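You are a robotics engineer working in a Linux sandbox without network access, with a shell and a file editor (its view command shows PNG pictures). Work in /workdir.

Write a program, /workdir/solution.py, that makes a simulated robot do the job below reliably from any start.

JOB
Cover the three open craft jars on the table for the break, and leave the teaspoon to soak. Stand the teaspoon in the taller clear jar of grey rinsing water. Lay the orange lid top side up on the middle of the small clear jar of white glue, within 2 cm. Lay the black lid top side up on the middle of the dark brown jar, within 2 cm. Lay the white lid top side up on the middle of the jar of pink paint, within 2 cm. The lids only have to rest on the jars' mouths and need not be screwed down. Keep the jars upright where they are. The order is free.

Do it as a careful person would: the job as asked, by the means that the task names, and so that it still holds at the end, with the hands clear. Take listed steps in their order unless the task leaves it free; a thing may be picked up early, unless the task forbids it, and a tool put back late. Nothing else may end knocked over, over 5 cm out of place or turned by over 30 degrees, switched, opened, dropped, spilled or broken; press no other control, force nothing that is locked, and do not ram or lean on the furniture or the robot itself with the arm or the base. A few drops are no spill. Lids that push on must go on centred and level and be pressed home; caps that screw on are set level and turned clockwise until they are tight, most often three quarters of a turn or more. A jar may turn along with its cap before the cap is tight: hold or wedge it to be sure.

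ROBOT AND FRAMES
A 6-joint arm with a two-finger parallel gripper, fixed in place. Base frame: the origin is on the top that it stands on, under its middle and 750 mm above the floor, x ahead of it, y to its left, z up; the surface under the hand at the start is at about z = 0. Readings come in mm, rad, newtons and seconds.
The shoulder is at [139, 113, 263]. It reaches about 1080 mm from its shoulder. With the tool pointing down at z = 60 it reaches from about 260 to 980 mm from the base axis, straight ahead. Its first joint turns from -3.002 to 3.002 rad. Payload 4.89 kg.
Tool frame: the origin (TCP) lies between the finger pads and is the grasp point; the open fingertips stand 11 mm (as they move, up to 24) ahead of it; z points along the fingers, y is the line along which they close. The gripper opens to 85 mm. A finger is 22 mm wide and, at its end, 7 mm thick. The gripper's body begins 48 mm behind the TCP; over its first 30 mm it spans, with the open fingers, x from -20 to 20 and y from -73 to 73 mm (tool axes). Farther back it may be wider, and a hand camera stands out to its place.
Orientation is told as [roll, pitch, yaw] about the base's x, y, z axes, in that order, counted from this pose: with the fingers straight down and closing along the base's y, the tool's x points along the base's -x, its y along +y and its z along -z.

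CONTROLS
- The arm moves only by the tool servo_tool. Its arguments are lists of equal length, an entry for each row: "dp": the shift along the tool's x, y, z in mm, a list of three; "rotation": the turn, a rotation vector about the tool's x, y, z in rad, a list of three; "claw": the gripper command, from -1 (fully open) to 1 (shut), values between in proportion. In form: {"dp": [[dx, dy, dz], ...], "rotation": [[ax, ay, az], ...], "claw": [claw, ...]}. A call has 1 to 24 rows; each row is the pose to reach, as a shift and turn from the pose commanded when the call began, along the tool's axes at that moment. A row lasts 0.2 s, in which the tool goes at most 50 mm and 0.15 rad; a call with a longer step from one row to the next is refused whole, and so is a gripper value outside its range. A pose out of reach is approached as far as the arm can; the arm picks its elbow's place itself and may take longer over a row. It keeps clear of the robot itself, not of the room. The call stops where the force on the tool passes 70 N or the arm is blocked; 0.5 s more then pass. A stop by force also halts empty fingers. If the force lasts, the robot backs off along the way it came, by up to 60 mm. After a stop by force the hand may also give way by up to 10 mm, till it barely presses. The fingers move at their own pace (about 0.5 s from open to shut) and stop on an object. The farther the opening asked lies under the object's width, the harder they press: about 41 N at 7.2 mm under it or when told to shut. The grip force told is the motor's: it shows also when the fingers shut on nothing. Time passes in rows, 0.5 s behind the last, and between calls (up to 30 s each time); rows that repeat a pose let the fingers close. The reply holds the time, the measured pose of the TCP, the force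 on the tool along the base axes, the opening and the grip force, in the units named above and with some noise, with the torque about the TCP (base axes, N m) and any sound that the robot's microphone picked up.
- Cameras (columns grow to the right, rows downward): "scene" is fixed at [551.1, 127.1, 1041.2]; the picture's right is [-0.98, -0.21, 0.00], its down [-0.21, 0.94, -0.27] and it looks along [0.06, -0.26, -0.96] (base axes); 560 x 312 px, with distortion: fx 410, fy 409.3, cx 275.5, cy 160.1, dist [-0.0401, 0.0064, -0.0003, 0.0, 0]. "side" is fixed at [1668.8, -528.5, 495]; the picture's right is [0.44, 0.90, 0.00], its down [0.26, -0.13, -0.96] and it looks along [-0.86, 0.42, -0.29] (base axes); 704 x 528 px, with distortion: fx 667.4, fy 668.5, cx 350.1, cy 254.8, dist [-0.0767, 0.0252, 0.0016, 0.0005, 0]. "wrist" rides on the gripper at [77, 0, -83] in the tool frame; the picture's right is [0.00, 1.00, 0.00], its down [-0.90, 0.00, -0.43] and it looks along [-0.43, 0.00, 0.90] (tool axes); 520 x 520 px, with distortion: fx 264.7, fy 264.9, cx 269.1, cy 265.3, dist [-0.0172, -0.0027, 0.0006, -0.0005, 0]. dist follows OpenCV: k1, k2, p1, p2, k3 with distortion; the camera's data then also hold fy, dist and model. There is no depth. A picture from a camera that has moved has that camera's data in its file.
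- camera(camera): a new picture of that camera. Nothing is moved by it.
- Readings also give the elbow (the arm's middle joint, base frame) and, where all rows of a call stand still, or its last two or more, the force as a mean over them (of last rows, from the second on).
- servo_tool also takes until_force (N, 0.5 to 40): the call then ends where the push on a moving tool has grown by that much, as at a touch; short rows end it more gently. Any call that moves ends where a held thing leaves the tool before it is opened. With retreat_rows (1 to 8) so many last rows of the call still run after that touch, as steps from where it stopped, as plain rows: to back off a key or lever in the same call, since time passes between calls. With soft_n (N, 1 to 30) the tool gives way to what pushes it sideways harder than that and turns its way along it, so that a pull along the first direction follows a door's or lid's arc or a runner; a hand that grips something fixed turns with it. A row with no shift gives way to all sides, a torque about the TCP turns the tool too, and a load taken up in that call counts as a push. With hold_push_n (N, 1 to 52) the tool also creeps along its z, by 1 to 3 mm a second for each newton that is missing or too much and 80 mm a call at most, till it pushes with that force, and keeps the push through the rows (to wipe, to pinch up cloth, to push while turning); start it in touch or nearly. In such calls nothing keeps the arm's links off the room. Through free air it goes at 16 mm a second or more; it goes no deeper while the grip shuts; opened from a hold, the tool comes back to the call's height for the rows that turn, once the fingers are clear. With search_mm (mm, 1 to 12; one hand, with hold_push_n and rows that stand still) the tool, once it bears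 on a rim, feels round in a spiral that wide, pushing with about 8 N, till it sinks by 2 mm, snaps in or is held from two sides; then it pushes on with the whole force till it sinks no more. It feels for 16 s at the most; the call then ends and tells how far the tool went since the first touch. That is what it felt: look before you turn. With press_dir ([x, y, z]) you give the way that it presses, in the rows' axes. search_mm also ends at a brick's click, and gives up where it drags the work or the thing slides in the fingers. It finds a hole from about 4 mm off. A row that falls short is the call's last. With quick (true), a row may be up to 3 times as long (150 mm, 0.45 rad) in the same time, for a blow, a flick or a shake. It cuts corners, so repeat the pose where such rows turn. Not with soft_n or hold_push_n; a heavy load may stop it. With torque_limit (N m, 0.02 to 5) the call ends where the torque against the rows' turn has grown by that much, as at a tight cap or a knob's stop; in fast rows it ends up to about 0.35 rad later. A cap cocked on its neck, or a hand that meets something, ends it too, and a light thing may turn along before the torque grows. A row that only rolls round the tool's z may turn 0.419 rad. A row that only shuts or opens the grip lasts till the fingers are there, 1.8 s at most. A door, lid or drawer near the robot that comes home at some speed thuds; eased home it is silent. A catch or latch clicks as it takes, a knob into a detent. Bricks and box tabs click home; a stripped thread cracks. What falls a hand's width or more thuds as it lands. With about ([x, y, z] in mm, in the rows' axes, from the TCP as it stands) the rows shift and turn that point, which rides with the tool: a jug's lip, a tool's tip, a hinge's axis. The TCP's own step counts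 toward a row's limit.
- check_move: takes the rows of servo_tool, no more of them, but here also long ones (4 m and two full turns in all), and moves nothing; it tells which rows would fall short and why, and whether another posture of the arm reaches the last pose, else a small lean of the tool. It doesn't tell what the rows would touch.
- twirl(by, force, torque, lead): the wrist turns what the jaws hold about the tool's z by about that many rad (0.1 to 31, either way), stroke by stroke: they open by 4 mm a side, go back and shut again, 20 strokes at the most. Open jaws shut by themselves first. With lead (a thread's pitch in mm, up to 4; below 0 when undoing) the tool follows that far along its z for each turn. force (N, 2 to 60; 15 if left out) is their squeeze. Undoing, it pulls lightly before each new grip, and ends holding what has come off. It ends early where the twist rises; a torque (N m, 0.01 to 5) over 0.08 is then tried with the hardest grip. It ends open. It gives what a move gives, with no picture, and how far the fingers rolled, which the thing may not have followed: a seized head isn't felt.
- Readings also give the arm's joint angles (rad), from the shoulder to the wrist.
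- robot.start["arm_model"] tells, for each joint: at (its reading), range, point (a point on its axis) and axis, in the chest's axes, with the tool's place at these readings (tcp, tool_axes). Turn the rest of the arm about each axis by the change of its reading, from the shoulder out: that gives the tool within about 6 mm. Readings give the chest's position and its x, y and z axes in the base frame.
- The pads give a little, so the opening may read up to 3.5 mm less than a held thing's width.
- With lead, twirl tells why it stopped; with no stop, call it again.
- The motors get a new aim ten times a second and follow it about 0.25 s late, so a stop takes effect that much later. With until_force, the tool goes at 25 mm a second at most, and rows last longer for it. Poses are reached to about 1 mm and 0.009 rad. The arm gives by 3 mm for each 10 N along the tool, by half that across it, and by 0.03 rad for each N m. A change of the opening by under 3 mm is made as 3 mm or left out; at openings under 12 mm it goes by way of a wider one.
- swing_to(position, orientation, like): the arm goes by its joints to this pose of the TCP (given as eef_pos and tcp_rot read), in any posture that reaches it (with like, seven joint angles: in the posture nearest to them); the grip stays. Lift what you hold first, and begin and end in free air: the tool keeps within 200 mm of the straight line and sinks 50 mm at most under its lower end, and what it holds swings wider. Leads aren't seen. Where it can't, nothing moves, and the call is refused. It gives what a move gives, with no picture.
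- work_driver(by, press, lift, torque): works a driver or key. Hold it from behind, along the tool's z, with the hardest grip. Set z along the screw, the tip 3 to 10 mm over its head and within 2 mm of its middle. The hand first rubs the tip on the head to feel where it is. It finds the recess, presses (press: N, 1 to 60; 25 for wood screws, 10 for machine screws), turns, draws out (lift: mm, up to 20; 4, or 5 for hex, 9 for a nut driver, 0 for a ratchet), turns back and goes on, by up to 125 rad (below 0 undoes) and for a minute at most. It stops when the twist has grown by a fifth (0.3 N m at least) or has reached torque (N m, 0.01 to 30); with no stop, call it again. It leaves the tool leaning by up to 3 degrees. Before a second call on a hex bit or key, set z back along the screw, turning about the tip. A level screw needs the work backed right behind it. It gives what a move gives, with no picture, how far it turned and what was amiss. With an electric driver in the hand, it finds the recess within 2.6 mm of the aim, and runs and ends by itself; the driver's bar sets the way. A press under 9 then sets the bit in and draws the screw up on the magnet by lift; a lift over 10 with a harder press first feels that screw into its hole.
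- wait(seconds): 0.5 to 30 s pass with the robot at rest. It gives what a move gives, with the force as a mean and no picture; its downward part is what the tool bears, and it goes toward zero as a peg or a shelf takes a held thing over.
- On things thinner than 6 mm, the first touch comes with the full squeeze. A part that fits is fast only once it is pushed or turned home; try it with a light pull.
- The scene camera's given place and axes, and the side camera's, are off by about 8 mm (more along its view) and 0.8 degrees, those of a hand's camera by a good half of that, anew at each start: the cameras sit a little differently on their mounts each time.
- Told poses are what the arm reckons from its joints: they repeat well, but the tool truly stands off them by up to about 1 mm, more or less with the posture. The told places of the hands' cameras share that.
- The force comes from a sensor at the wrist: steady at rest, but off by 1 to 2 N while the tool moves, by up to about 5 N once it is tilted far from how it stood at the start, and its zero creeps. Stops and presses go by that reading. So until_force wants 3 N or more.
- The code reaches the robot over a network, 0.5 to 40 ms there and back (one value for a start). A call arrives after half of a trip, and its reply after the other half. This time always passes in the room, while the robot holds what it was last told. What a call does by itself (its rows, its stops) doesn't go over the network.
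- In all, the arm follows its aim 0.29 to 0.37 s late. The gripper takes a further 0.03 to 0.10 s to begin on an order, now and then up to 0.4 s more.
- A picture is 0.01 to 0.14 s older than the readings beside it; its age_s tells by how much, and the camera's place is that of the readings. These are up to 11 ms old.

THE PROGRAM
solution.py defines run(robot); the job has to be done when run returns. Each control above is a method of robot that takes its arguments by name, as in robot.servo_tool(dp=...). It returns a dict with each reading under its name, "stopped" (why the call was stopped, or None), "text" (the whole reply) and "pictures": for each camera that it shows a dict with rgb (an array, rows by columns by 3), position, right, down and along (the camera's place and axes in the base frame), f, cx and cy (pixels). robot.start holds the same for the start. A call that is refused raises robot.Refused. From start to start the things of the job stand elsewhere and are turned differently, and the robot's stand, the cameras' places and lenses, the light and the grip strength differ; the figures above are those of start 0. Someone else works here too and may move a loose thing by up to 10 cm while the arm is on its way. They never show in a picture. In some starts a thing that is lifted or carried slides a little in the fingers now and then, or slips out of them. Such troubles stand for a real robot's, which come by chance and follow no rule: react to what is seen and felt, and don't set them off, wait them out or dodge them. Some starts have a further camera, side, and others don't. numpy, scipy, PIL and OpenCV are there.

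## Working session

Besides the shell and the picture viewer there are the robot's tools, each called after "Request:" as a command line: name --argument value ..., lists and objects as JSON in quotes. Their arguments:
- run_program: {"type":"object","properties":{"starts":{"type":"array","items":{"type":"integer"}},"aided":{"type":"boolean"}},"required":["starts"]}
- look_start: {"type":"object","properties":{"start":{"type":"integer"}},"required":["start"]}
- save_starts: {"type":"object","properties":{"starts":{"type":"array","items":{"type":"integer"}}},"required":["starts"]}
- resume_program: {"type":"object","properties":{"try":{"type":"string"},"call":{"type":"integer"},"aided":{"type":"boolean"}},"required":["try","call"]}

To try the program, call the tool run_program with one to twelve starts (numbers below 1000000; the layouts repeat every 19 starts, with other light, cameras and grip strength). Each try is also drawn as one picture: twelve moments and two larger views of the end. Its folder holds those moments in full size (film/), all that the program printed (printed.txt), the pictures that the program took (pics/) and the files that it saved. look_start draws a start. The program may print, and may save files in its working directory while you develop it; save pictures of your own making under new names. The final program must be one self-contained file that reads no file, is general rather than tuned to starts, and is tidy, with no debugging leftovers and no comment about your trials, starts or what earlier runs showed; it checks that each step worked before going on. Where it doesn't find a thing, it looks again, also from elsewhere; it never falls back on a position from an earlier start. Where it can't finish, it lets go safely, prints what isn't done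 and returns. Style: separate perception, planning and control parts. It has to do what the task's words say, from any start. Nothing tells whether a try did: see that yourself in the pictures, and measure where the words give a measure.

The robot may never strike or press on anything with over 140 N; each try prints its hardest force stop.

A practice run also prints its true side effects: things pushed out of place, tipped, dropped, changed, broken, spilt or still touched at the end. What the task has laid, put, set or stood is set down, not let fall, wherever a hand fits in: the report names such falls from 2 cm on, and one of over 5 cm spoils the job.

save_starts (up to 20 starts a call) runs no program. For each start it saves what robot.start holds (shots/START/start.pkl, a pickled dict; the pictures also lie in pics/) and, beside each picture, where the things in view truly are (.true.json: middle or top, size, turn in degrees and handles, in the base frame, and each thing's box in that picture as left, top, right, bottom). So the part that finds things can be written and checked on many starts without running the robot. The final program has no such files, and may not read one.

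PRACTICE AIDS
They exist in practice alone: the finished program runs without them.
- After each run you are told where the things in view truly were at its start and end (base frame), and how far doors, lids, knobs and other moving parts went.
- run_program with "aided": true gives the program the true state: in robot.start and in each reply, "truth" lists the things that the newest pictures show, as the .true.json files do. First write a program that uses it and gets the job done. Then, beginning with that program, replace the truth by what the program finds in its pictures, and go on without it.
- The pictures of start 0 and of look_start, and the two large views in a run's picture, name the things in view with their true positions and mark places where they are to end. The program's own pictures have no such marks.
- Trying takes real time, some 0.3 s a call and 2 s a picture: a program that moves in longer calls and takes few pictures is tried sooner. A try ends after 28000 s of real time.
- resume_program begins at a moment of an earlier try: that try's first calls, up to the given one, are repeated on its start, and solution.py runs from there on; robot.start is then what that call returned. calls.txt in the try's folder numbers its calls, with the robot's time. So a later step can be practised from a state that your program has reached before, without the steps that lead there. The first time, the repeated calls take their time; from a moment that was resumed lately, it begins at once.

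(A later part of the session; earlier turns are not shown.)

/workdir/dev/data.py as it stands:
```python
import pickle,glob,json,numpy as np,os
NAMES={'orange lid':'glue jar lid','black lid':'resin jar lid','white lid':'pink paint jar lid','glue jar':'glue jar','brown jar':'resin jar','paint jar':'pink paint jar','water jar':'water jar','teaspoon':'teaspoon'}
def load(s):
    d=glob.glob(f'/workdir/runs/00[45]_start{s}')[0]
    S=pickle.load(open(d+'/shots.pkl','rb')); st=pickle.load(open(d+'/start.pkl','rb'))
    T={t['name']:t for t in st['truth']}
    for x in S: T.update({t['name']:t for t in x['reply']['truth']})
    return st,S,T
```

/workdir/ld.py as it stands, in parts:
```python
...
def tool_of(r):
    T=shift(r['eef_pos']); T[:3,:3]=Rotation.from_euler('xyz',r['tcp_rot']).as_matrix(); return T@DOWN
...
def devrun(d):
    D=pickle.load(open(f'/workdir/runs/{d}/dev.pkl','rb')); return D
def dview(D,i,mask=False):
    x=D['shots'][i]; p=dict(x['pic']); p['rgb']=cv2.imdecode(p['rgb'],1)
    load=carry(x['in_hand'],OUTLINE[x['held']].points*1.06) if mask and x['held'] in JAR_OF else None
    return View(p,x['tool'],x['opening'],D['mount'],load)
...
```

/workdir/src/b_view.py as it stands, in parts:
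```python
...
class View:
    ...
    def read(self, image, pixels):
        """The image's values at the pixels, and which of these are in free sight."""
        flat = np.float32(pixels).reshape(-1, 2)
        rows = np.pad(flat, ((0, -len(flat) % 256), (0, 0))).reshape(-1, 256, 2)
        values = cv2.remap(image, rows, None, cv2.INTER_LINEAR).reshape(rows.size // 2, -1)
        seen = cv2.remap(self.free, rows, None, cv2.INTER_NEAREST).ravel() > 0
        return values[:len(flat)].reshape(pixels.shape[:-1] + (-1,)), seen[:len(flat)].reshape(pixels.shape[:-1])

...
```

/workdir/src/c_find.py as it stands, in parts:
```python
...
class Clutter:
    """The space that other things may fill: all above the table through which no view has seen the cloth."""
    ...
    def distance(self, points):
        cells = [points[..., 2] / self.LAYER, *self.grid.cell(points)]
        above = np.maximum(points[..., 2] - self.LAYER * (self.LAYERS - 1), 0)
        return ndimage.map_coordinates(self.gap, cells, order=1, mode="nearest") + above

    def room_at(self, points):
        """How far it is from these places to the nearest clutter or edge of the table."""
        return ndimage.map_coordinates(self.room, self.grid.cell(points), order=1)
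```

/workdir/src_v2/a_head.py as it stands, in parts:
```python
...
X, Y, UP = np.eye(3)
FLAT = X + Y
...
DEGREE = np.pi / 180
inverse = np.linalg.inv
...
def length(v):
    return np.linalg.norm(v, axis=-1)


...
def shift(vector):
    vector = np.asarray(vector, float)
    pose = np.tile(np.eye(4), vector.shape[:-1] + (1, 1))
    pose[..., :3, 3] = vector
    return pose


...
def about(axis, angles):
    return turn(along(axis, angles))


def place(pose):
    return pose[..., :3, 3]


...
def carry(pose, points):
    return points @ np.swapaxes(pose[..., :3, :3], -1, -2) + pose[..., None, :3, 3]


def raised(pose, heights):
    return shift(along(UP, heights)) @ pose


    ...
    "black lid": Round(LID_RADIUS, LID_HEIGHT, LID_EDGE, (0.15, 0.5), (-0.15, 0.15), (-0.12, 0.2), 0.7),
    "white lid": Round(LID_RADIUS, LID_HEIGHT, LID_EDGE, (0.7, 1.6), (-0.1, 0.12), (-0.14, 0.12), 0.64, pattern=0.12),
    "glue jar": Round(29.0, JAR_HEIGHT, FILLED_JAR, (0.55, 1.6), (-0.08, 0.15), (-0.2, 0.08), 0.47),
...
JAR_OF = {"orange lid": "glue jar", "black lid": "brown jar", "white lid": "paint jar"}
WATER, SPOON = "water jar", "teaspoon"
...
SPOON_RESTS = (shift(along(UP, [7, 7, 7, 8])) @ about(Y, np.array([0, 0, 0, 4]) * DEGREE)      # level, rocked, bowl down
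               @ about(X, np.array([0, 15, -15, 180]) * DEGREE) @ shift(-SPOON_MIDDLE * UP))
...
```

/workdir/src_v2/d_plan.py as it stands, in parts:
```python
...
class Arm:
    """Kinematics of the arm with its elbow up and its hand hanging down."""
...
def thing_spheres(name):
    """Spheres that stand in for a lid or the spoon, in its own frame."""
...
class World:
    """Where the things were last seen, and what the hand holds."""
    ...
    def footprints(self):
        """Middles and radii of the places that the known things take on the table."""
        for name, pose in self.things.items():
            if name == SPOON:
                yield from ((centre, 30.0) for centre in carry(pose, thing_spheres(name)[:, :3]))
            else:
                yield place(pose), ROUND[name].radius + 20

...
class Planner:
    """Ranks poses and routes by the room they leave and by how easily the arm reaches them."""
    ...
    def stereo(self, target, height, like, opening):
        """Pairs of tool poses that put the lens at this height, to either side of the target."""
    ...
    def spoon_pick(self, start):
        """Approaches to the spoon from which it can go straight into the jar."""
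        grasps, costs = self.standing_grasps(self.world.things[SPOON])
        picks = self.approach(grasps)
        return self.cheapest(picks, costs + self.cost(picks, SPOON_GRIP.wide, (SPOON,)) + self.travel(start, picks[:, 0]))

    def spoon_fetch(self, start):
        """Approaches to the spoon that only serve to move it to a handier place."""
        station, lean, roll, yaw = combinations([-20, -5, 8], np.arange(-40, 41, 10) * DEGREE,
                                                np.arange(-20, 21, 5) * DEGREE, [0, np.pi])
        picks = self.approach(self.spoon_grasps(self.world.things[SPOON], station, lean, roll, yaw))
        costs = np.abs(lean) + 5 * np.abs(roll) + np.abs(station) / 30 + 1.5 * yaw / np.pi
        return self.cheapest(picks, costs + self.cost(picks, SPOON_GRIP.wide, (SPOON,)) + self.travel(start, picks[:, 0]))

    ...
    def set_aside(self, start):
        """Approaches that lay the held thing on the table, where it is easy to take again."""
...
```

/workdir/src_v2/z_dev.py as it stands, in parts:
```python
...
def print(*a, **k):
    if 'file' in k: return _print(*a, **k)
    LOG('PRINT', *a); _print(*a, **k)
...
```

```bash
cd /workdir && sed -i 's/0.64, pattern=0.12/0.62, pattern=0.12/' src/a_head.py && cat > t25.py <<'E'
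exec(open('ld.py').read())
from multiprocessing import Pool
import re
cv2.setNumThreads(1)
def world_of(d,upto):
    D=devrun(d); L=open(f'runs/{d}/log.txt').read(); n=int(re.search(r'p(\d+)\] survey',L)[1])+1
    w=World(); w.things=dict(D['shots'][n]['things']); w.clutter=Clutter([dview(D,i) for i in range(n)],w.footprints())
    for lid in list(JAR_OF)[:upto]: w.things[lid]=raised(w.things[JAR_OF[lid]],43)
    return D,w,Planner(Arm(D['start']),w)
def job(d):
    D,w,P=world_of(d,3); rng=np.random.default_rng(1); home=tool_of(D['start']); s0=w.things[SPOON]; out=[]; k=0
    while k<40:
        a=rng.uniform(0,6.3); s=shift(rng.uniform(40,100)*np.array([np.cos(a),np.sin(a),0]))@shift(place(s0)*FLAT)@about(UP,np.arctan2(s0[1,0],s0[0,0])+rng.normal()*.2)@SPOON_RESTS[rng.integers(3)]
        sp=thing_spheres(SPOON); c=carry(s,sp[:,:3])
        if (w.distance(c,(SPOON,))-sp[:,3]).min()<0 or w.clutter.room_at(c).min()<8: continue
        k+=1; w.things[SPOON]=s; w.held=None
        look=len(P.stereo(place(s)+7*UP,215,home,28))
        if len(P.spoon_pick(home)): r='direct'
        else:
            f=P.spoon_fetch(home)
            if not len(f): r='NONE'
            else:
                w.held,w.in_hand=SPOON,inverse(f[0,-1])@s; r='fetch' if len(P.set_aside(f[0,0])) else 'NOASIDE'
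        out.append(r if look else 'NOLOOK')
        if out[-1][0]=='N': print(d,out[-1],place(s).round(),round(np.arctan2(s[1,0],s[0,0])/DEGREE),'r',round(length(place(s))),'gap',(w.distance(c,(SPOON,))-sp[:,3]).round(),flush=True)
    return d[9:]+' '+str({r:out.count(r) for r in set(out)})
if __name__=='__main__':
  with Pool(2) as P: print('\n'.join(P.map(job,['014_start%d'%i for i in (38,39,40,41,43,44,45,46,47,48,49)]+['015_start%d'%i for i in (50,51,52,53,54,55,56,61)])))
E
time python3 t25.py 2>&1 | cut -c1-160 | tail -70
```

```text
014_start49 NONE [ 30. 872.   0.] -179 r 872 gap [31. 17.  7.  4. 11. 18. 32.]
014_start49 NONE [ 53. 871.   0.] 177 r 873 gap [17. 31. 17.  8.  7.  6. 18.]
014_start49 NONE [ 49. 884.   0.] -175 r 885 gap [21. 40. 30. 23. 21. 17. 27.]
015_start51 NONE [ 843. -181.    0.] 94 r 862 gap [25. 15. 12. 14. 14.  7. 14.]
015_start51 NONE [ 846. -171.    0.] 92 r 863 gap [19.  9.  8.  7.  7.  3. 16.]
015_start55 NONE [ 505. -598.    0.] 62 r 783 gap [36. 25. 14.  8. 11. 14. 27.]
015_start55 NONE [ 500. -594.    0.] 62 r 776 gap [33. 20.  8.  2.  6. 10. 24.]
015_start55 NONE [ 504. -589.    0.] 85 r 776 gap [45. 29. 14.  3.  0.  2. 14.]
015_start55 NONE [ 501. -607.    0.] 44 r 787 gap [19. 23. 11.  7. 11. 16. 29.]
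38 {'direct': 38, 'fetch': 2}
39 {'direct': 18, 'fetch': 22}
40 {'direct': 39, 'fetch': 1}
41 {'direct': 27, 'fetch': 13}
43 {'direct': 39, 'fetch': 1}
44 {'direct': 39, 'fetch': 1}
45 {'fetch': 40}
46 {'direct': 17, 'fetch': 23}
47 {'direct': 34, 'fetch': 6}
48 {'direct': 17, 'fetch': 23}
49 {'direct': 7, 'NONE': 3, 'fetch': 30}
50 {'direct': 36, 'fetch': 4}
51 {'direct': 30, 'NONE': 2, 'fetch': 8}
52 {'direct': 37, 'fetch': 3}
53 {'direct': 18, 'fetch': 22}
54 {'direct': 39, 'fetch': 1}
55 {'direct': 19, 'NONE': 4, 'fetch': 17}
56 {'direct': 37, 'fetch': 3}
61 {'direct': 30, 'fetch': 10}
real	1m3.485s
user	1m58.459s
sys	0m0.974s
```

```bash
cd /workdir && ls && cat build.sh && wc -l src/* && cat src/a_head.py src/b_view.py
```

```text
build.sh
cands.pkl
crop.py
dev
exp
feat.npy
ld.py
lg.sh
mosaic.py
mounts.pkl
mounts2.pkl
pics
runs
shots
show.py
solution.py
src
src_v1
src_v2
start0
stats.py
summ.py
t1.py
t10.py
t11.py
t12.py
t13.py
t14.py
t15.py
t16.py
t17.py
t18.py
t19.py
t2.py
t20.py
t21.py
t22.py
t23.py
t24.py
t25.py
t3.py
t4.py
t5.py
t6.py
t7.py
t8.py
t9.py
view
#!/bin/bash
cd /workdir
if [ "$1" = final ]; then cat src/[a-y]_*.py | grep -v '#DEV' > solution.py; else cat src/[a-z]_*.py > solution.py; fi
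python3 -c "import ast;ast.parse(open('solution.py').read())" && wc -l solution.py
  191 src/a_head.py
  207 src/b_view.py
  415 src/c_find.py
  351 src/d_plan.py
  461 src/e_control.py
   40 src/z_dev.py
 1665 total
"""Cover three craft jars with their lids and stand a teaspoon in the rinsing water.

Perception finds the things in pictures of the wrist camera, planning chooses
grasps and routes that the arm can reach without touching anything else, and
control carries them out, checking each step by sight and touch.

Lengths are in mm and angles in rad.  A pose is a 4 x 4 matrix, and most
functions also take stacks of them.  A lid's frame lies in the middle of its
open underside, a jar's in the middle of its foot, and the spoon's on the table
under its middle, with x towards the bowl.
"""
import copy
import itertools
from contextlib import suppress
from functools import cached_property
from typing import NamedTuple

import cv2
import numpy as np
from scipy import ndimage, optimize
from scipy.spatial.transform import Rotation


# ----------------------------------------------------------------------------
# Geometry
# ----------------------------------------------------------------------------

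X, Y, UP = np.eye(3)
FLAT = X + Y
DOWN = np.diag([-1.0, 1.0, -1.0, 1.0])      # the tool with its fingers straight down
DEGREE = np.pi / 180
inverse = np.linalg.inv


def dot(a, b):
    return np.sum(a * b, axis=-1)


def length(v):
    return np.linalg.norm(v, axis=-1)


def unit(v):
    return v / np.maximum(length(v), 1e-9)[..., None]


def along(axis, amounts):
    return np.multiply.outer(amounts, axis)


def shift(vector):
    vector = np.asarray(vector, float)
    pose = np.tile(np.eye(4), vector.shape[:-1] + (1, 1))
    pose[..., :3, 3] = vector
    return pose


def turn(rotation_vector):
    vector = np.array(rotation_vector, float)
    pose = np.tile(np.eye(4), vector.shape[:-1] + (1, 1))
    pose[..., :3, :3] = Rotation.from_rotvec(vector.reshape(-1, 3)).as_matrix().reshape(vector.shape + (3,))
    return pose


def about(axis, angles):
    return turn(along(axis, angles))


def place(pose):
    return pose[..., :3, 3]


def heading(pose, axis):
    """The direction of one of a pose's own axes."""
    return pose[..., :3, :3] @ axis


def rotation(pose):
    vectors = Rotation.from_matrix(pose[..., :3, :3].reshape(-1, 3, 3)).as_rotvec()
    return vectors.reshape(pose.shape[:-2] + (3,))


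def slope(pose):
    """The angle between a pose's z axis and the vertical."""
    return np.arccos(np.clip(pose[..., 2, 2], -1, 1))


def carry(pose, points):
    return points @ np.swapaxes(pose[..., :3, :3], -1, -2) + pose[..., None, :3, 3]


def raised(pose, heights):
    return shift(along(UP, heights)) @ pose


def moved_to(pose, position):
    return shift(position - place(pose)) @ pose


def between(first, second, fractions):
    step = inverse(first) @ second
    return first @ shift(along(place(step), fractions)) @ turn(along(rotation(step), fractions))


def combinations(*values):
    """Every combination of the given values, as one flat array for each."""
    return [grid.ravel() for grid in np.meshgrid(*values, indexing="ij")]


def circle(radii, height, count=72):
    angles = np.linspace(0, 2 * np.pi, count, endpoint=False)
    return along(np.column_stack([np.cos(angles), np.sin(angles), 0 * angles]), radii) + height * UP


# ----------------------------------------------------------------------------
# What the things and the hand look like
# ----------------------------------------------------------------------------

class Round(NamedTuple):
    radius: float
    height: float
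    rings: tuple        # radius and height of each circle that shows as an edge
    brightness: tuple   # ranges of the colour of its middle, against the tablecloth
    redness: tuple
    blueness: tuple
    sure: float         # the share of its edges that has to be seen
    pattern: float = 1  # the share of its middle that may show edges


class Grip(NamedTuple):
    wide: float         # openings to ask for: on the way to the thing, to hold it and to let go of it
    shut: float
    release: float
    least: float        # the range in which the opening reads while it is held
    most: float


LID_RADIUS, LID_HEIGHT = 31.5, 14.0
LID_EDGE = ((31.2, 12.0),)
JAR_HEIGHT = 50.0
FILLED_JAR = ((27.0, 21.0), (28.3, JAR_HEIGHT))
TALL_JAR = ((34.3, 42.0), (36.5, 80.0))
SEAT_HEIGHT = 43.0                          # of a lid's underside when it sits over a jar's mouth
WATER_FLOOR = 4.0

ROUND = {
    "orange lid": Round(LID_RADIUS, LID_HEIGHT, LID_EDGE, (0.35, 1.1), (0.25, 1.0), (-0.9, -0.3), 0.7),
    "black lid": Round(LID_RADIUS, LID_HEIGHT, LID_EDGE, (0.15, 0.5), (-0.15, 0.15), (-0.12, 0.2), 0.7),
    "white lid": Round(LID_RADIUS, LID_HEIGHT, LID_EDGE, (0.7, 1.6), (-0.1, 0.12), (-0.14, 0.12), 0.62, pattern=0.12),
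    "glue jar": Round(29.0, JAR_HEIGHT, FILLED_JAR, (0.55, 1.6), (-0.08, 0.15), (-0.2, 0.08), 0.47),
    "brown jar": Round(29.0, JAR_HEIGHT, ((28.5, JAR_HEIGHT),), (0.0, 0.2), (-0.1, 1.5), (-1.0, 0.05), 0.7),
    "paint jar": Round(29.0, JAR_HEIGHT, FILLED_JAR, (0.45, 1.2), (0.2, 0.9), (0.08, 0.45), 0.5),
    "water jar": Round(37.0, 80.0, TALL_JAR, (0.45, 0.95), (-0.12, 0.1), (-0.1, 0.1), 0.45),
}
JAR_OF = {"orange lid": "glue jar", "black lid": "brown jar", "white lid": "paint jar"}
WATER, SPOON = "water jar", "teaspoon"
NAMES = [*ROUND, SPOON]
LIKELY, PLAUSIBLE = 0.8, 0.6                # shares of a sure score: worth a closer look, and enough for what is expected

SPOON_SHAPE = np.array([                    # station along the spoon, half width, height of its edge
    (-70, 1.3, 1.8), (-68, 3.4, 1.8), (-64, 4.2, 2.1), (-48, 3.7, 3.6), (-36, 3.4, 5.3), (-24, 2.8, 7.7),
    (-10, 2.3, 10.6), (6, 1.9, 13.0), (15, 1.8, 13.5), (20, 2.3, 12.8), (23, 3.2, 11.6), (26, 6.0, 10.8),
    (30, 9.8, 10.4), (35, 12.5, 10.2), (40, 13.8, 10.0), (45, 14.2, 9.9), (50, 13.5, 9.8), (55, 12.3, 9.6),
    (60, 10.2, 9.5), (65, 7.3, 9.3), (68, 3.8, 9.2), (70, 0.5, 9.2)])
BOWL, SPOON_TIP, SPOON_MIDDLE = 46.0, 70.0, 7.0
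SPOON_RESTS = (shift(along(UP, [7, 7, 7, 8])) @ about(Y, np.array([0, 0, 0, 4]) * DEGREE)      # level, rocked, bowl down
               @ about(X, np.array([0, 15, -15, 180]) * DEGREE) @ shift(-SPOON_MIDDLE * UP))

LENS = np.array([77.0, 0.0, -83.0])         # the wrist camera's nominal place on the tool
WIDE = 85.0
LID_GRIP, SPOON_GRIP = Grip(WIDE, 52.0, 78.0, 58.0, 68.0), Grip(28.0, 0.0, 28.0, 1.5, 13.0)
GRIP = {**dict.fromkeys(JAR_OF, LID_GRIP), SPOON: SPOON_GRIP}
PAD_HALF_WIDTH, PAD_THICKNESS = 11.0, 7.0
PLATE_MIDDLE, PLATE_HALF = np.array([25.0, -50.0, 50.0]), np.array([135.0, 170.0, 52.0])     # the robot's own stand
POST, POST_RADIUS = np.array([-70.0, -165.0, 0.0]), 28.0


def spoon_spine(stations):
    return along(X, stations) + along(UP, np.interp(stations, SPOON_SHAPE[:, 0], SPOON_SHAPE[:, 2]))


def plate_distance(points):
    return length(np.maximum(np.abs(points - PLATE_MIDDLE) - PLATE_HALF, 0))


def fingertip(opening):
    """How far the fingertips stand ahead of the TCP: they swing on an arc as they open."""
    def rise(width):
        return 1 - np.sqrt(1 - ((width / 2 - 5) / 57) ** 2)
    return 24.0 - 13.0 * rise(opening) / rise(WIDE)


# ----------------------------------------------------------------------------
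# Perception: pictures
# ----------------------------------------------------------------------------

class Grid:
    """A regular raster over the table."""

    def __init__(self, points, margin, step):
        points = np.reshape(points, (-1, 3))[:, :2]
        self.low, self.step = points.min(0) - margin, step
        self.shape = tuple(np.ceil((points.max(0) + margin - self.low) / step).astype(int).tolist()[::-1])

    def point(self, row, column):
        return along(X, self.low[0] + self.step * column) + along(Y, self.low[1] + self.step * row)

    def cell(self, points):
        """Row and column of the points, not rounded."""
        return np.moveaxis((points[..., 1::-1] - self.low[::-1]) / self.step, -1, 0)

    def points(self):
        return self.point(*np.indices(self.shape))


class View:
    """A wrist picture, freed of distortion, with the hand and its load masked out."""

    def __init__(self, picture, tool, opening, mount, load=None):
        self.lens = np.array([[picture["f"], 0, picture["cx"]],
                              [0, picture.get("fy", picture["f"]), picture["cy"]], [0, 0, 1]])
        distortion = np.array(picture.get("dist", np.zeros(5)), float)
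        maps = cv2.initUndistortRectifyMap(self.lens, distortion, None, self.lens,
                                           picture["rgb"].shape[1::-1], cv2.CV_32FC1)
        self.rgb = np.float32(cv2.remap(picture["rgb"], *maps, cv2.INTER_CUBIC, borderMode=cv2.BORDER_REPLICATE) / 255)
        axes = np.column_stack([picture[key] for key in ("right", "down", "along")])
        self.told = shift(picture["position"]) @ turn(Rotation.from_matrix(axes).as_rotvec())
        self.tool, self.opening, self.load = tool, opening, load
        self.remount(mount)

    def remount(self, mount):
        """Correct the camera's told pose by the error of its mount."""
        self.camera = self.told @ mount
        self.free = np.pad(np.ones(np.subtract(self.rgb.shape[:2], 4), np.uint8), 2)
        half, tip = self.opening / 2, fingertip(self.opening)
        pad = [(x, half + y, tip + z) for x in (-12, 12) for y in (-1, 9) for z in (1, -40)]
        link = [(x, y, z) for x in (-20, 20) for y, z in ((half - 1, tip - 38), (half + 26, tip - 38), (8, -66), (76, -66))]
        body = [(x, y, z) for x in (-20, 20) for y in (0, 40) for z in (-46, -66)]
        parts = [np.multiply(part, (1, side, 1)) for part in (pad, link, body) for side in (1, -1)]
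        for part in parts + ([] if self.load is None else [self.load]):
            corners = np.int32(np.rint(self.project(carry(self.tool, part))))
            cv2.fillConvexPoly(self.free, cv2.convexHull(corners), 0)

    def project(self, points):
        local = (points - place(self.camera)) @ (self.camera[:3, :3] @ self.lens.T)
        return np.clip(local[..., :2] / np.maximum(local[..., 2:], 1.0), -9999, 9999)

    def read(self, image, pixels):
        """The image's values at the pixels, and which of these are in free sight."""
        flat = np.float32(pixels).reshape(-1, 2)
        rows = np.pad(flat, ((0, -len(flat) % 256), (0, 0))).reshape(-1, 256, 2)
        values = cv2.remap(image, rows, None, cv2.INTER_LINEAR).reshape(rows.size // 2, -1)
        seen = cv2.remap(self.free, rows, None, cv2.INTER_NEAREST).ravel() > 0
        return values[:len(flat)].reshape(pixels.shape[:-1] + (-1,)), seen[:len(flat)].reshape(pixels.shape[:-1])

    def colours(self, points):
        values, seen = self.read(self.rgb, self.project(points))
        return values[seen]

    def sees(self, points, slant=1.1):
        """Whether most of the points are in sight, from steeply enough above."""
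        ray = place(self.camera) - points.mean(0)
        return length(ray * FLAT) < slant * ray[2] and len(self.colours(points)) > 0.6 * len(points)

    def from_above(self, grid, height, image=None, slant=1.1):
        """The picture laid onto a level plane, and where on it the picture holds."""
        corner = np.r_[grid.low, height] - place(self.camera)
        warp = self.lens @ self.camera[:3, :3].T @ np.column_stack([grid.step * X, grid.step * Y, corner])
        near = np.zeros(grid.shape, np.uint8)
        nadir = np.rint(-corner[:2] / grid.step).astype(int).tolist()
        cv2.circle(near, nadir, int(max(-slant * corner[2] / grid.step, 0)), 1, -1)
        flat, free = (cv2.warpPerspective(source, warp, grid.shape[::-1], flags=way | cv2.WARP_INVERSE_MAP)
                      for source, way in ((self.rgb if image is None else image, cv2.INTER_LINEAR),
                                          (self.free, cv2.INTER_NEAREST)))
        return flat, (free & near) > 0

    @cached_property
    def smooth(self):
        return blur(self.rgb, 0.8)

    @cached_property
    def level(self):
        return log_level(self.rgb)

    @cached_property
    def edges(self):
        return edge_field(self.level, 0.02)

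    @cached_property
    def streaks(self):
        return blur(edge_field(self.level, 0.08), 2.5)

    @cached_property
    def glare(self):
        """One where the picture is so overexposed that no edge can show, else zero."""
        return np.clip((cv2.erode(self.smooth.mean(-1), np.ones((5, 5))) - 0.86) / 0.1, 0, 1)

    @cached_property
    def relative(self):
        """The colours against the light ground of the tablecloth nearby."""
        grey = self.rgb.mean(-1)
        pale = (np.ptp(self.rgb, axis=-1) < 0.4 * self.rgb.max(-1)) & (self.free > 0)
        pale &= grey >= np.percentile(grey[pale], 60) if pale.any() else True
        cast = np.median(self.rgb[pale] / (grey[pale, None] + 1e-3), axis=0) if pale.any() else 1.0
        ground = ndimage.percentile_filter(cv2.resize(grey, None, fx=0.125, fy=0.125, interpolation=cv2.INTER_AREA), 80, 15)
        ground = np.maximum(cv2.resize(blur(ground, 2), grey.shape[::-1]), 0.5 * np.percentile(grey, 90))
        return np.float32(self.rgb / cast / (ground[..., None] + 1e-3))

    @cached_property
    def cloth(self):
        """Where the picture has the pale, nearly grey colours of the tablecloth."""
        colour = blur(self.relative, 1.0)
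        return np.uint8((np.ptp(colour, axis=-1) < 0.25 * colour.max(-1)) & (colour.mean(-1) > 0.36))


def blur(image, sigma):
    return cv2.GaussianBlur(image, (0, 0), sigma)


def erode(mask, size):
    return cv2.erode(np.uint8(mask), np.ones((size, size)), borderValue=0) > 0


def log_level(colour):
    return np.log(blur(colour, 0.8) + 0.08)


def edge_field(level, faint):
    """Edge directions as doubled angles; their length nears one where the contrast is well over faint."""
    gx, gy = (cv2.Sobel(level, cv2.CV_32F, *order, scale=1 / 8) for order in ((1, 0), (0, 1)))
    xx, yy, xy = (cv2.transform(product, np.full((1, 3), 1 / 3)) for product in (gx * gx, gy * gy, gx * gy))
    return np.dstack([xx - yy, 2 * xy]) / (xx + yy + faint ** 2)[..., None]


def vertex(before, at, after):
    """Where a parabola through three samples peaks, counted from the middle one."""
    return 0.5 * (before - after) / np.minimum(before - 2 * at + after, -1e-9)


def peaks(score, spacing, count):
    rows, columns = np.nonzero((score == ndimage.maximum_filter(score, spacing)) & (score > 0))
    order = np.argsort(-score[rows, columns])[:count]
    return zip(rows[order], columns[order])


# ----------------------------------------------------------------------------
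# Perception: the camera's mount
# ----------------------------------------------------------------------------

def match_pattern(views, reach, half=16):
    """Pairs of table points at which two views show the same patch of the cloth's pattern."""
    grid = Grid([place(view.camera) for view in views], 300, 1.5)
    flats = []
    for view in views:
        grey, seen = view.from_above(grid, 0.0, view.level.mean(-1), slant=1.0)
        cloth = view.from_above(grid, 0.0, view.cloth)[0] > 0
        usable = erode(cloth, 2 * half + 1) & erode(seen, 2 * (half + reach) + 1)
        flats.append((grey - blur(grey, 6), usable[::24, ::24]))
    for (i, (first, in_first)), (j, (second, in_second)) in itertools.combinations(enumerate(flats), 2):
        for row, column in 24 * np.argwhere(in_first & in_second):
            patch, field = (image[row - size:row + size + 1, column - size:column + size + 1]
                            for image, size in ((first, half), (second, half + reach)))
            score = cv2.matchTemplate(field, patch, cv2.TM_CCOEFF_NORMED)
            r, c = np.unravel_index(score.argmax(), score.shape)
            if score[r, c] > 0.8 and 0 < min(r, c) and max(r, c) < 2 * reach:
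                yield (i, j), (grid.point(row, column),
                               grid.point(row + r - reach + vertex(*score[r - 1:r + 2, c]),
                                          column + c - reach + vertex(*score[r, c - 1:c + 2])))


def calibrate(views):
    """The error of the camera's mount that makes the views agree on the tablecloth; None if they share too little."""
    def mount(values):
        return shift(values[:3]) @ turn(values[3:] / 500)

    def gaps(values):
        cameras = told @ mount(values)
        rays = (cameras[pairs, :3, :3] @ local[..., None])[..., 0]
        origins = place(cameras)[pairs]
        hits = origins - rays * (origins[..., 2:] / rays[..., 2:])
        return np.r_[(hits[:, 0] - hits[:, 1])[:, :2].ravel(), values / 30]

    told, values = np.array([view.told for view in views]), np.zeros(6)
    for reach in (14, 4):
        for view in views:
            view.remount(mount(values))
        matches = list(match_pattern(views, reach))
        if len(matches) < 30:
            return None
        pairs, points = map(np.array, zip(*matches))
        cameras = (told @ mount(values))[pairs]
        local = ((points - place(cameras))[..., None, :] @ cameras[..., :3, :3])[..., 0, :]
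        for loss, scale in (("soft_l1", 1.0), ("cauchy", 0.4)):
            values = optimize.least_squares(gaps, values, loss=loss, f_scale=scale).x
    for view in views:
        view.remount(mount(values))
    return mount(values)
```

```bash
cd /workdir && cat src/c_find.py
```

```text
# ----------------------------------------------------------------------------
# Perception: outlines
# ----------------------------------------------------------------------------

SLIDING = (3, 3, 0, 0, 0, 0)
ROCKING = (3, 3, 0, 0.1, 0, 0.04)
LOOSE = (5, 5, 8, 0.2, 0.2, 0)


class Outline:
    """Closed curves on a thing that show as edges; those of a solid hide each other, save for the first."""

    def __init__(self, curves, solid=False):
        self.curves, self.solid = np.array(curves), solid
        self.points = self.curves.reshape(-1, 3)

    def project(self, view, poses):
        return view.project(carry(poses, self.points)).reshape(poses.shape[:-2] + self.curves.shape[:2] + (2,))

    def trace(self, view, poses):
        """The outline's pixels and outward normals in a view."""
        pixels = self.project(view, poses)
        normals = unit(np.roll(pixels, -1, -2) - np.roll(pixels, 1, -2))[..., ::-1] * (1, -1)
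        normals *= np.sign(dot(normals, pixels - pixels.mean(-2, keepdims=True)).sum(-1))[..., None, None]
        if self.solid:
            hidden = dot(pixels - pixels[..., :1, :, :], normals)[..., None] < 0
            pixels, normals = (np.where(hidden, values[..., :1, :, :], values) for values in (pixels, normals))
        return (values.reshape(poses.shape[:-2] + (-1, 2)) for values in (pixels, normals))

    def support(self, views, poses):
        """The share of the outline that lies on edges of its own direction; what is lost in glare counts less."""
        total = weight = 0.0
        for view in views:
            pixels, normals = self.trace(view, poses)
            agreement, seen = edge_agreement(view, view.edges, pixels, normals)
            total += agreement.mean(-1)
            weight += np.mean(seen * (1 - 0.65 * view.read(view.glare, pixels)[0][..., 0]), -1)
        return total / np.maximum(weight, 0.5)

    score = support

    def snap(self, views, pose, freedom, swell=1.0, reaches=(4, 3, 2, 2), frame=None):
        """Fit the outline to the edges nearest to it, looking ever fewer pixels far.

        freedom holds the likely errors of the pose along and about the axes of frame
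        (its own, unless given), and swell that of the outline's size in pixels.
        """
        def posed(values):
            step = values[..., :6] * freedom
            return frame @ shift(step[..., :3]) @ turn(step[..., 3:]) @ inverse(frame) @ pose

        frame, values = pose if frame is None else frame, np.zeros(7)
        for reach in reaches:
            slopes, gaps, weights = [], [], []
            for view in views:
                pixels, normals = self.trace(view, posed(values + np.vstack([np.zeros(7), 0.01 * np.eye(7)[:6]])))
                gap, weight = nearest_edges(view, pixels[0] + normals[0] * swell * values[6], normals[0], reach)
                slopes.append(np.column_stack([dot(pixels[1:] - pixels[0], normals[0]).T / 0.01, np.full(len(gap), swell)]))
                gaps.append(gap)
                weights.append(weight)
            slopes, gaps, weights = map(np.concatenate, (slopes, gaps, weights))
            step = np.zeros(7)
            for _ in range(6):
                trusted = slopes.T * weights / (1 + ((gaps - slopes @ step) / (0.3 * reach)) ** 2)
                step = np.linalg.solve(trusted @ slopes + np.eye(7), trusted @ gaps - values)
            values += step
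        return posed(values)


def edge_agreement(view, edges, pixels, normals):
    """How well an edge field matches these normals, from -1 to 1, and which of the pixels are in sight."""
    field, seen = view.read(edges, pixels)
    nx, ny = np.moveaxis(normals, -1, 0)
    return (field[..., 0] * (nx * nx - ny * ny) + field[..., 1] * 2 * nx * ny) * seen, seen


def nearest_edges(view, pixels, normals, reach, pitch=0.5):
    """How far along each normal the next clear edge lies, and how clear it is."""
    offsets = np.arange(-reach - 2 * pitch, reach + 2.5 * pitch, pitch)
    colour, seen = view.read(view.smooth, pixels[:, None] + normals[:, None] * offsets[:, None])
    contrast = length(colour[:, 2:] - colour[:, :-2]) / (2 * pitch) / (colour.mean((1, 2))[:, None] + 0.08)
    before, at, after = contrast[:, :-2], contrast[:, 1:-1], contrast[:, 2:]
    crest = np.sqrt(at) * (at >= before) * (at >= after) * np.exp(-0.5 * (offsets[2:-2] / reach) ** 2)
    chosen = np.arange(len(pixels)), crest.argmax(1)
    gap = offsets[2:-2][chosen[1]] + pitch * np.clip(vertex(before[chosen], at[chosen], after[chosen]), -1, 1)
    return gap, seen.all(1) * (crest[chosen] > 0) * at[chosen] ** 2 / (at[chosen] ** 2 + 0.04 ** 2)


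class SpoonOutline(Outline):
    """The silhouette of the spoon or of its handle alone, from whichever side it is seen."""

    def __init__(self, with_bowl):
        stations = np.r_[-70, -68, -64:20:4.0, np.r_[20:68:2.0, 68, 70] if with_bowl else []]
        self.handle, self.bowl = (stations > -67) & (stations < 21), (stations > 27) & (stations < 67)
        half = np.interp(stations, SPOON_SHAPE[:, 0], SPOON_SHAPE[:, 1])
        depth = np.maximum(0.83 * (half - 3.2), 1.0)
        sections = along(Y, np.outer(half, (-1, -0.7, 0, 0.7, 1, 0))) - along(UP, np.outer(depth, (0, 0.7, 1, 0.7, 0, 0)))
        sections[stations < 25, -1, 2] = 1.0
        super().__init__(spoon_spine(stations)[:, None] + sections)

    def project(self, view, poses):
        """The outermost pixel of each cross-section, up one side and down the other."""
        pixels = super().project(view, poses)
        axis = pixels[..., -1:, :1, :] - pixels[..., :1, :1, :]
        out = pixels[..., 0] * axis[..., 1] - pixels[..., 1] * axis[..., 0]
        first, second = (np.take_along_axis(pixels, index[..., None, None], -2)[..., 0, :]
                         for index in (out.argmin(-1), out.argmax(-1)))
        return np.concatenate([first, second[..., ::-1, :]], -2)[..., None, :, :]

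    def score(self, views, poses):
        """High only if both sides show as edges, the handle stands out from the ground and the bowl gleams."""
        def sides(values, axis):
            first, second = np.split(values, 2, axis)
            return first, np.flip(second, axis)

        total = weight = 0.0
        for view in views:
            pixels, normals = self.trace(view, poses)
            edges = sides(edge_agreement(view, view.edges, pixels, normals)[0], -1)
            first, second = sides(pixels, -2)
            samples = [*sides(pixels + 3.5 * normals, -2), *(first + share * (second - first) for share in (0.18, 0.5, 0.82))]
            level, seen = view.read(view.level[..., 1], np.stack(samples))
            beside, inside = level[:2, ..., 0], level[2:, ..., 0]
            excess = np.maximum(beside.min(0) - inside.min(0), inside.max(0) - beside.max(0))
            gleam = np.abs(np.diff(inside, axis=0)).mean(0)
            total += np.stack([np.mean(edges, 0), np.tanh(excess / 0.2), *edges, np.tanh(gleam / 0.2)]) * seen.all(0)
            weight += seen.all(0)
        parts = [self.handle] * 2 + [self.bowl] * 3
        shares = [values[..., part].mean(-1) / np.maximum(weight[..., part].mean(-1), 0.5 * len(views))
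                  for values, part in zip(total, parts) if part.any()]
        return np.exp(np.log(np.maximum(shares, 0.02)).mean(0))


def handle_streak(views, poses):
    """How well strong edges run along the spoon's handle; forgives an error of a few pixels."""
    total = 0.0
    for view in views:
        pixels = view.project(carry(poses, spoon_spine(np.arange(-66, 19, 6.0))))
        across = unit(pixels[..., -1:, ::-1] - pixels[..., :1, ::-1]) * (1, -1)
        total += np.sqrt(np.maximum(edge_agreement(view, view.streaks, pixels, across)[0], 0)).mean(-1)
    return total / len(views)


def handle_score(views, poses):
    """How well the spoon's handle is seen in the worst of the views."""
    return np.min([HANDLE.score([view], poses) for view in views], axis=0)


OUTLINE = {name: Outline([circle(*ring) for ring in kind.rings]) for name, kind in ROUND.items()}
OUTLINE.update(dict.fromkeys(JAR_OF, Outline([circle(*LID_EDGE[0]), circle(LID_EDGE[0][0], 0.0)], solid=True)))
OUTLINE[SPOON], HANDLE = SpoonOutline(with_bowl=True), SpoonOutline(with_bowl=False)
SCATTER = np.vstack([np.zeros(6), np.random.default_rng(0).normal(size=(299, 6))])


def scores(score, views, poses):
    return np.concatenate([score(views, part) for part in np.array_split(poses, len(poses) // 300 + 1)])


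def likeliest(score, views, poses, count=1):
    return poses[np.argsort(-scores(score, views, poses))[:count]]


def climb(score, views, pose, freedom, frame=None):
    """The pose nearby that scores best; freedom and frame are as for Outline.snap."""
    frame = pose if frame is None else frame
    for share in (1.0, 0.6, 0.35, 0.2):
        steps = SCATTER * freedom * share
        pose = likeliest(score, views, frame @ shift(steps[:, :3]) @ turn(steps[:, 3:]) @ inverse(frame) @ pose)[0]
    return pose


# ----------------------------------------------------------------------------
# Perception: finding the things
# ----------------------------------------------------------------------------

def ring_support(views, grid, radius, height):
    """For a level circle round each cell, the share of it that the views show as an edge."""
    fields = np.zeros(grid.shape + (3,), np.float32)
    for view in views:
        colour, seen = view.from_above(grid, height)
        fields += np.dstack([edge_field(log_level(colour), 0.015 * grid.step), np.ones_like(seen)]) * erode(seen, 5)[..., None]
    reach = int(radius / grid.step) + 3
    x, y = np.meshgrid(*[np.arange(-reach, reach + 1)] * 2)
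    ring, angle = np.exp(-2 * (np.hypot(x, y) - radius / grid.step) ** 2), 2 * np.arctan2(y, x)
    cos, sin, seen = (cv2.filter2D(field, -1, ring * factor / ring.sum(), borderType=cv2.BORDER_CONSTANT)
                      for field, factor in zip(cv2.split(fields), (np.cos(angle), np.sin(angle), 1)))
    return (cos + sin) / np.maximum(seen, 1.0)


def tint(views, points, centre):
    """Brightness, redness and blueness at the points, against the tablecloth round the centre; and the share of edges."""
    surroundings = centre * FLAT + circle(np.linspace(42, 85, 8), 0.0, 36)
    tints = []
    for view in views:
        cloth = view.colours(surroundings)
        cloth = cloth[np.ptp(cloth, axis=1) < 0.4 * cloth.max(1)]
        if len(cloth) >= 20 and view.sees(points):
            ground = np.median(cloth[cloth.sum(1) >= np.percentile(cloth.sum(1), 65)], axis=0)
            red, green, blue = colour = np.median(view.colours(points), axis=0) / ground + 1e-3
            edges, seen = view.read(view.edges, view.project(points))
            tints.append((colour.mean(), (red - green) / colour.mean(), (blue - green) / colour.mean(), length(edges[seen]).mean()))
    return np.median(tints, axis=0) if tints else None


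def off_colour(views, name, pose):
    """How far the middle of a round thing at this pose is from the colour that it should have."""
    kind = ROUND[name]
    radius, height = kind.rings[0]
    middle = circle(radius * np.linspace(0.35, 0.85, 6), height, 32).reshape(-1, 3)
    seen = tint(views, carry(pose, middle), place(pose))
    low, high = np.transpose([kind.brightness, kind.redness, kind.blueness, (0, kind.pattern)])
    return np.inf if seen is None else np.abs(seen - np.clip(seen, low, high)).sum()


def ring_peaks(views, name, grid, base):
    """Level poses at this height whose rings show as edges round the right colour, with their scores."""
    support = np.mean([ring_support(views, grid, radius, base + height) for radius, height in ROUND[name].rings], axis=0)
    poses = [(shift(grid.point(*cell) + base * UP), support[cell]) for cell in peaks(support, 9, 14)]
    return ranked((pose, score - 2 * off_colour(views, name, pose)) for pose, score in poses)


def ranked(scored, least=0.0):
    return sorted((entry for entry in scored if entry[1] > least), key=lambda entry: -entry[1])


def nearest_views(views, points, count=4):
    seeing = (view for view in views if view.sees(points))
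    return sorted(seeing, key=lambda view: length(place(view.camera) - points.mean(0)))[:count]


def find_jar(views, name, grid):
    """Poses and scores of what may be this jar, open and upright on the table."""
    return [(OUTLINE[name].snap(nearest_views(views, carry(pose, OUTLINE[name].points[::8])) or views, pose, SLIDING), score)
            for pose, score in ring_peaks(views, name, grid, 0.0)[:4]]


def find_lid(views, name, grid):
    """Poses and scores of what may be this lid: flat on the table, or else lying on something."""
    outline, found = OUTLINE[name], []
    for base in (0.0, SEAT_HEIGHT + 2, 15.0, 30.0):
        for pose, _ in ring_peaks(views, name, grid, base)[:3]:
            near = nearest_views(views, carry(pose, outline.points[::8]))
            if len(near) > 1:
                pose = outline.snap(near, pose, LOOSE, swell=0.2, reaches=(8, 6, 4, 3, 2, 2))
            if abs(pose[2, 3]) < 4 and slope(pose) < 6 * DEGREE:
                pose = outline.snap(near, shift(place(pose) * FLAT), SLIDING) if near else pose
            elif len(near) < 2 or pose[2, 3] < 0:
                continue
            found.append((pose, outline.support(near, pose) - 2 * off_colour(near, name, pose)))
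        if ranked(found, 0.85):
            break
    return ranked(found)


def dark_spots(views, grid, count):
    """The places that most look like the spoon's bowl: a small dark patch with lighter ground round it."""
    total, weight = np.zeros((2,) + grid.shape, np.float32)
    for view in views:
        grey, seen = view.from_above(grid, 10.0, np.minimum(view.relative.mean(-1), 0.7))
        total += grey * seen
        weight += seen
    grey = (total + 0.007) / (weight + 0.01)
    size = 2 * int(20 / grid.step) + 1
    grey = blur(grey, 4 / grid.step)
    hollow = cv2.morphologyEx(grey, cv2.MORPH_BLACKHAT, cv2.getStructuringElement(cv2.MORPH_ELLIPSE, (size, size)))
    return [grid.point(*cell) for cell in peaks(blur(hollow, 5 / grid.step), size // 2, count)]


def on_cloth(views, points):
    """The share of the points that lie on the tablecloth."""
    return np.mean(np.concatenate([value[seen] for value, seen in (view.read(view.cloth, view.project(points)) for view in views)] + [[[0]]]))


def find_spoon(views, grid):
    """Poses and scores of what may be the spoon, lying on the table either way up."""
    outline, found = OUTLINE[SPOON], []
    dy, yaw = combinations(np.arange(-6, 7, 2), np.arange(0, 360, 1.5) * DEGREE)
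    layouts = about(UP, yaw) @ shift(along(Y, dy) - BOWL * X)
    for spot in dark_spots(views, grid, 8 + 3 * len(views)):
        near = nearest_views(views, spot + circle(30.0, 10.0))
        for rest in SPOON_RESTS if near else ():
            poses = likeliest(handle_streak, near, shift(spot) @ layouts @ rest, 30)
            pose = likeliest(outline.score, near, (poses[:, None] @ shift(along(X, np.arange(-12, 13, 3)))).reshape(-1, 4, 4))[0]
            if outline.score(near, pose) > 0.35:
                middle = raised(pose @ inverse(rest), SPOON_MIDDLE)
                pose = climb(outline.score, near, pose, (3, 1.2, 0, 0.06, 0, 0.02), middle)
                ground = min(on_cloth(near, carry(pose, spoon_spine(np.arange(*part)) + side * aside * Y))
                             for part, aside in (((-60, 20, 4), 13), ((30, 66, 2), 21)) for side in (1, -1))
                found.append((outline.snap(near, pose, ROCKING, 0.5, frame=middle), outline.score(near, pose) * (0.8 + 0.2 * ground)))
    return ranked(found)


def dark_patch(view, points):
    """How much darker than the rest of these points the darkest few are."""
    level, seen = view.read(blur(view.level.mean(-1), 1.0), view.project(points))
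    return np.ptp(np.percentile(level[seen], (1.5, 50))) if seen.any() else 0.0


def find_standing_spoon(views, jar):
    """Poses and scores of what may be the spoon, with its tip in the water jar and its handle against the rim."""
    radius, height = ROUND[WATER].rings[1]
    near = nearest_views(views, place(jar) + circle(1.5 * radius, height))
    if len(near) < 2:
        return []
    azimuth, skew, elevation, roll = (DEGREE * values for values in combinations(
        np.arange(0, 360, 4), np.arange(-30, 31, 10), (53, 60, 67, 74), (0, 90, 180, 270)))
    contact = spoon_spine(SPOON_TIP - (height - WATER_FLOOR) / np.sin(elevation))
    poses = (jar @ about(UP, azimuth) @ shift((3 - radius) * X + height * UP) @ about(UP, skew)
             @ about(Y, elevation) @ about(X, roll) @ shift(-contact))
    poses = [climb(handle_score, near, pose, (3, 2, 2, 0.3, 0.04, 0.04), pose @ shift(spoon_spine(-25.0)))
             for pose in likeliest(handle_streak, near, poses, 12)]
    bowl = min(1.0, *(dark_patch(view, place(jar) + circle(np.arange(1, 27, 1.5), 32.0, 48)) / 0.3 for view in near))
    return ranked((pose, bowl * np.sqrt(handle_score(near, pose))) for pose in poses)


def sure(name):
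    """The score from which a find is believed."""
    return 0.6 if name == SPOON else ROUND[name].sure


def find(views, name, grid):
    """Poses and scores of what may be the named thing, the likeliest first."""
    if name == SPOON:
        return find_spoon(views, grid)
    return find_lid(views, name, grid) if name in JAR_OF else find_jar(views, name, grid)


# ----------------------------------------------------------------------------
# Perception: what the hand holds
# ----------------------------------------------------------------------------

def as_seen_from_tool(view):
    """The same picture in the tool's frame, with the load no longer masked."""
    twin = copy.copy(view)
    twin.told, twin.tool, twin.load = inverse(view.tool) @ view.told, np.eye(4), None
    twin.remount(inverse(view.told) @ view.camera)
    return twin


def pinched_spoon(pose, pinch, opening):
    """How the pads may have squared up a spoon that lay like this: by the edges of its handle, or rolled onto its faces."""
    stations = np.arange(-60, 10)
    station = stations[length(carry(pose, spoon_spine(stations)) - pinch).argmin()]
    ends = spoon_spine(station + np.array([-PAD_HALF_WIDTH, PAD_HALF_WIDTH]))
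    own, held = (shift(line.mean(0) * (X + UP)) @ about(Y, np.arctan2(line[0, 2] - line[1, 2], line[1, 0] - line[0, 0]))
                 for line in (ends, carry(pose, ends)))
    rolls = np.array([90, -90] if opening < 4.5 else [0] if pose[1, 1] > 0 else [180]) * DEGREE
    return held @ about(X, rolls) @ inverse(own)


def held_pose(views, name, expected):
    """Where a thing sits in the fingers, in the tool's frame, and how well it is seen there.

    Between the flat pads it can do little but slide in their plane and turn about the line along which they close.
    """
    def score(views, poses):
        moves = (carry(poses, marks) - carry(expected, marks)) * (X + UP)
        return outline.score(views, poses) - stiffness * length(moves).mean(-1)

    views, outline = [as_seen_from_tool(view) for view in views], OUTLINE[name]
    pinch = shift(UP * (fingertip(views[0].opening) - 6))
    if name == SPOON:
        starts, marks = pinched_spoon(expected, place(pinch), views[0].opening), spoon_spine(SPOON_SHAPE[:, 0])
        freedom, stiffness = (1, 0.5, 1, 0.02, 0.02, 0.02), 0.014
    else:
        starts, marks, freedom, stiffness = expected[None], outline.points[::8], (1, 0.5, 1, 0.005, 0.03, 0.005), 0.003
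    dx, dz, pitch = combinations(np.arange(-15, 16, 3), np.arange(-12, 13, 3), np.arange(-30, 31, 3) * DEGREE)
    slides = shift(along(X, dx) + along(UP, dz)) @ pinch @ about(Y, pitch) @ inverse(pinch)
    poses = [*starts, *likeliest(score, views, (slides[:, None] @ starts).reshape(-1, 4, 4), 3)]
    pose = likeliest(score, views, np.array([climb(score, views, pose, freedom, shift(place(pose))) for pose in poses]))[0]
    pose = outline.snap(views, pose, freedom, swell=0.2, reaches=(3, 2, 2), frame=shift(place(pose)))
    return pose, outline.score(views, pose)


# ----------------------------------------------------------------------------
# Perception: the table and what else stands on it
# ----------------------------------------------------------------------------

class Clutter:
    """The space that other things may fill: all above the table through which no view has seen the cloth."""
    LAYER, LAYERS = 10.0, 20

    def __init__(self, views, own):
        self.grid = Grid([place(view.camera) for view in views], 300, 6.0)
        cloth, seen = np.sum([self.cloth_at(view, 0.0) for view in views], axis=0)
        labels, _ = ndimage.label(erode(cloth > 0.6 * seen, 3))
        cells = np.argwhere(labels == np.bincount(labels[labels > 0], minlength=1).argmax())
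        self.table = cv2.fillConvexPoly(np.zeros(self.grid.shape, np.uint8), cv2.convexHull(np.int32(cells[:, ::-1])), 1) > 0
        self.filled = np.tile(self.table & (plate_distance(self.grid.points()) > 15), (self.LAYERS, 1, 1))
        self.carve(views, own)

    def cloth_at(self, view, height):
        cloth, seen = view.from_above(self.grid, height, view.cloth, slant=1.3)
        return (cloth > 0) & seen, seen

    def carve(self, views, own=()):
        """Free the space that these views see through, and the places taken by things that are tracked by themselves."""
        for view, layer in itertools.product(views, range(self.LAYERS)):
            self.filled[layer] &= ~self.cloth_at(view, layer * self.LAYER)[0]
        for centre, radius in own:
            self.filled &= length((self.grid.points() - centre) * FLAT) > radius
        self.filled = np.logical_and.accumulate(self.filled)
        self.gap = ndimage.distance_transform_edt(~self.filled, (self.LAYER, self.grid.step, self.grid.step)) - self.grid.step
        self.room = ndimage.distance_transform_edt(self.table & ~self.filled[0], self.grid.step)

    def distance(self, points):
        cells = [points[..., 2] / self.LAYER, *self.grid.cell(points)]
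        above = np.maximum(points[..., 2] - self.LAYER * (self.LAYERS - 1), 0)
        return ndimage.map_coordinates(self.gap, cells, order=1, mode="nearest") + above

    def room_at(self, points):
        """How far it is from these places to the nearest clutter or edge of the table."""
        return ndimage.map_coordinates(self.room, self.grid.cell(points), order=1)
```

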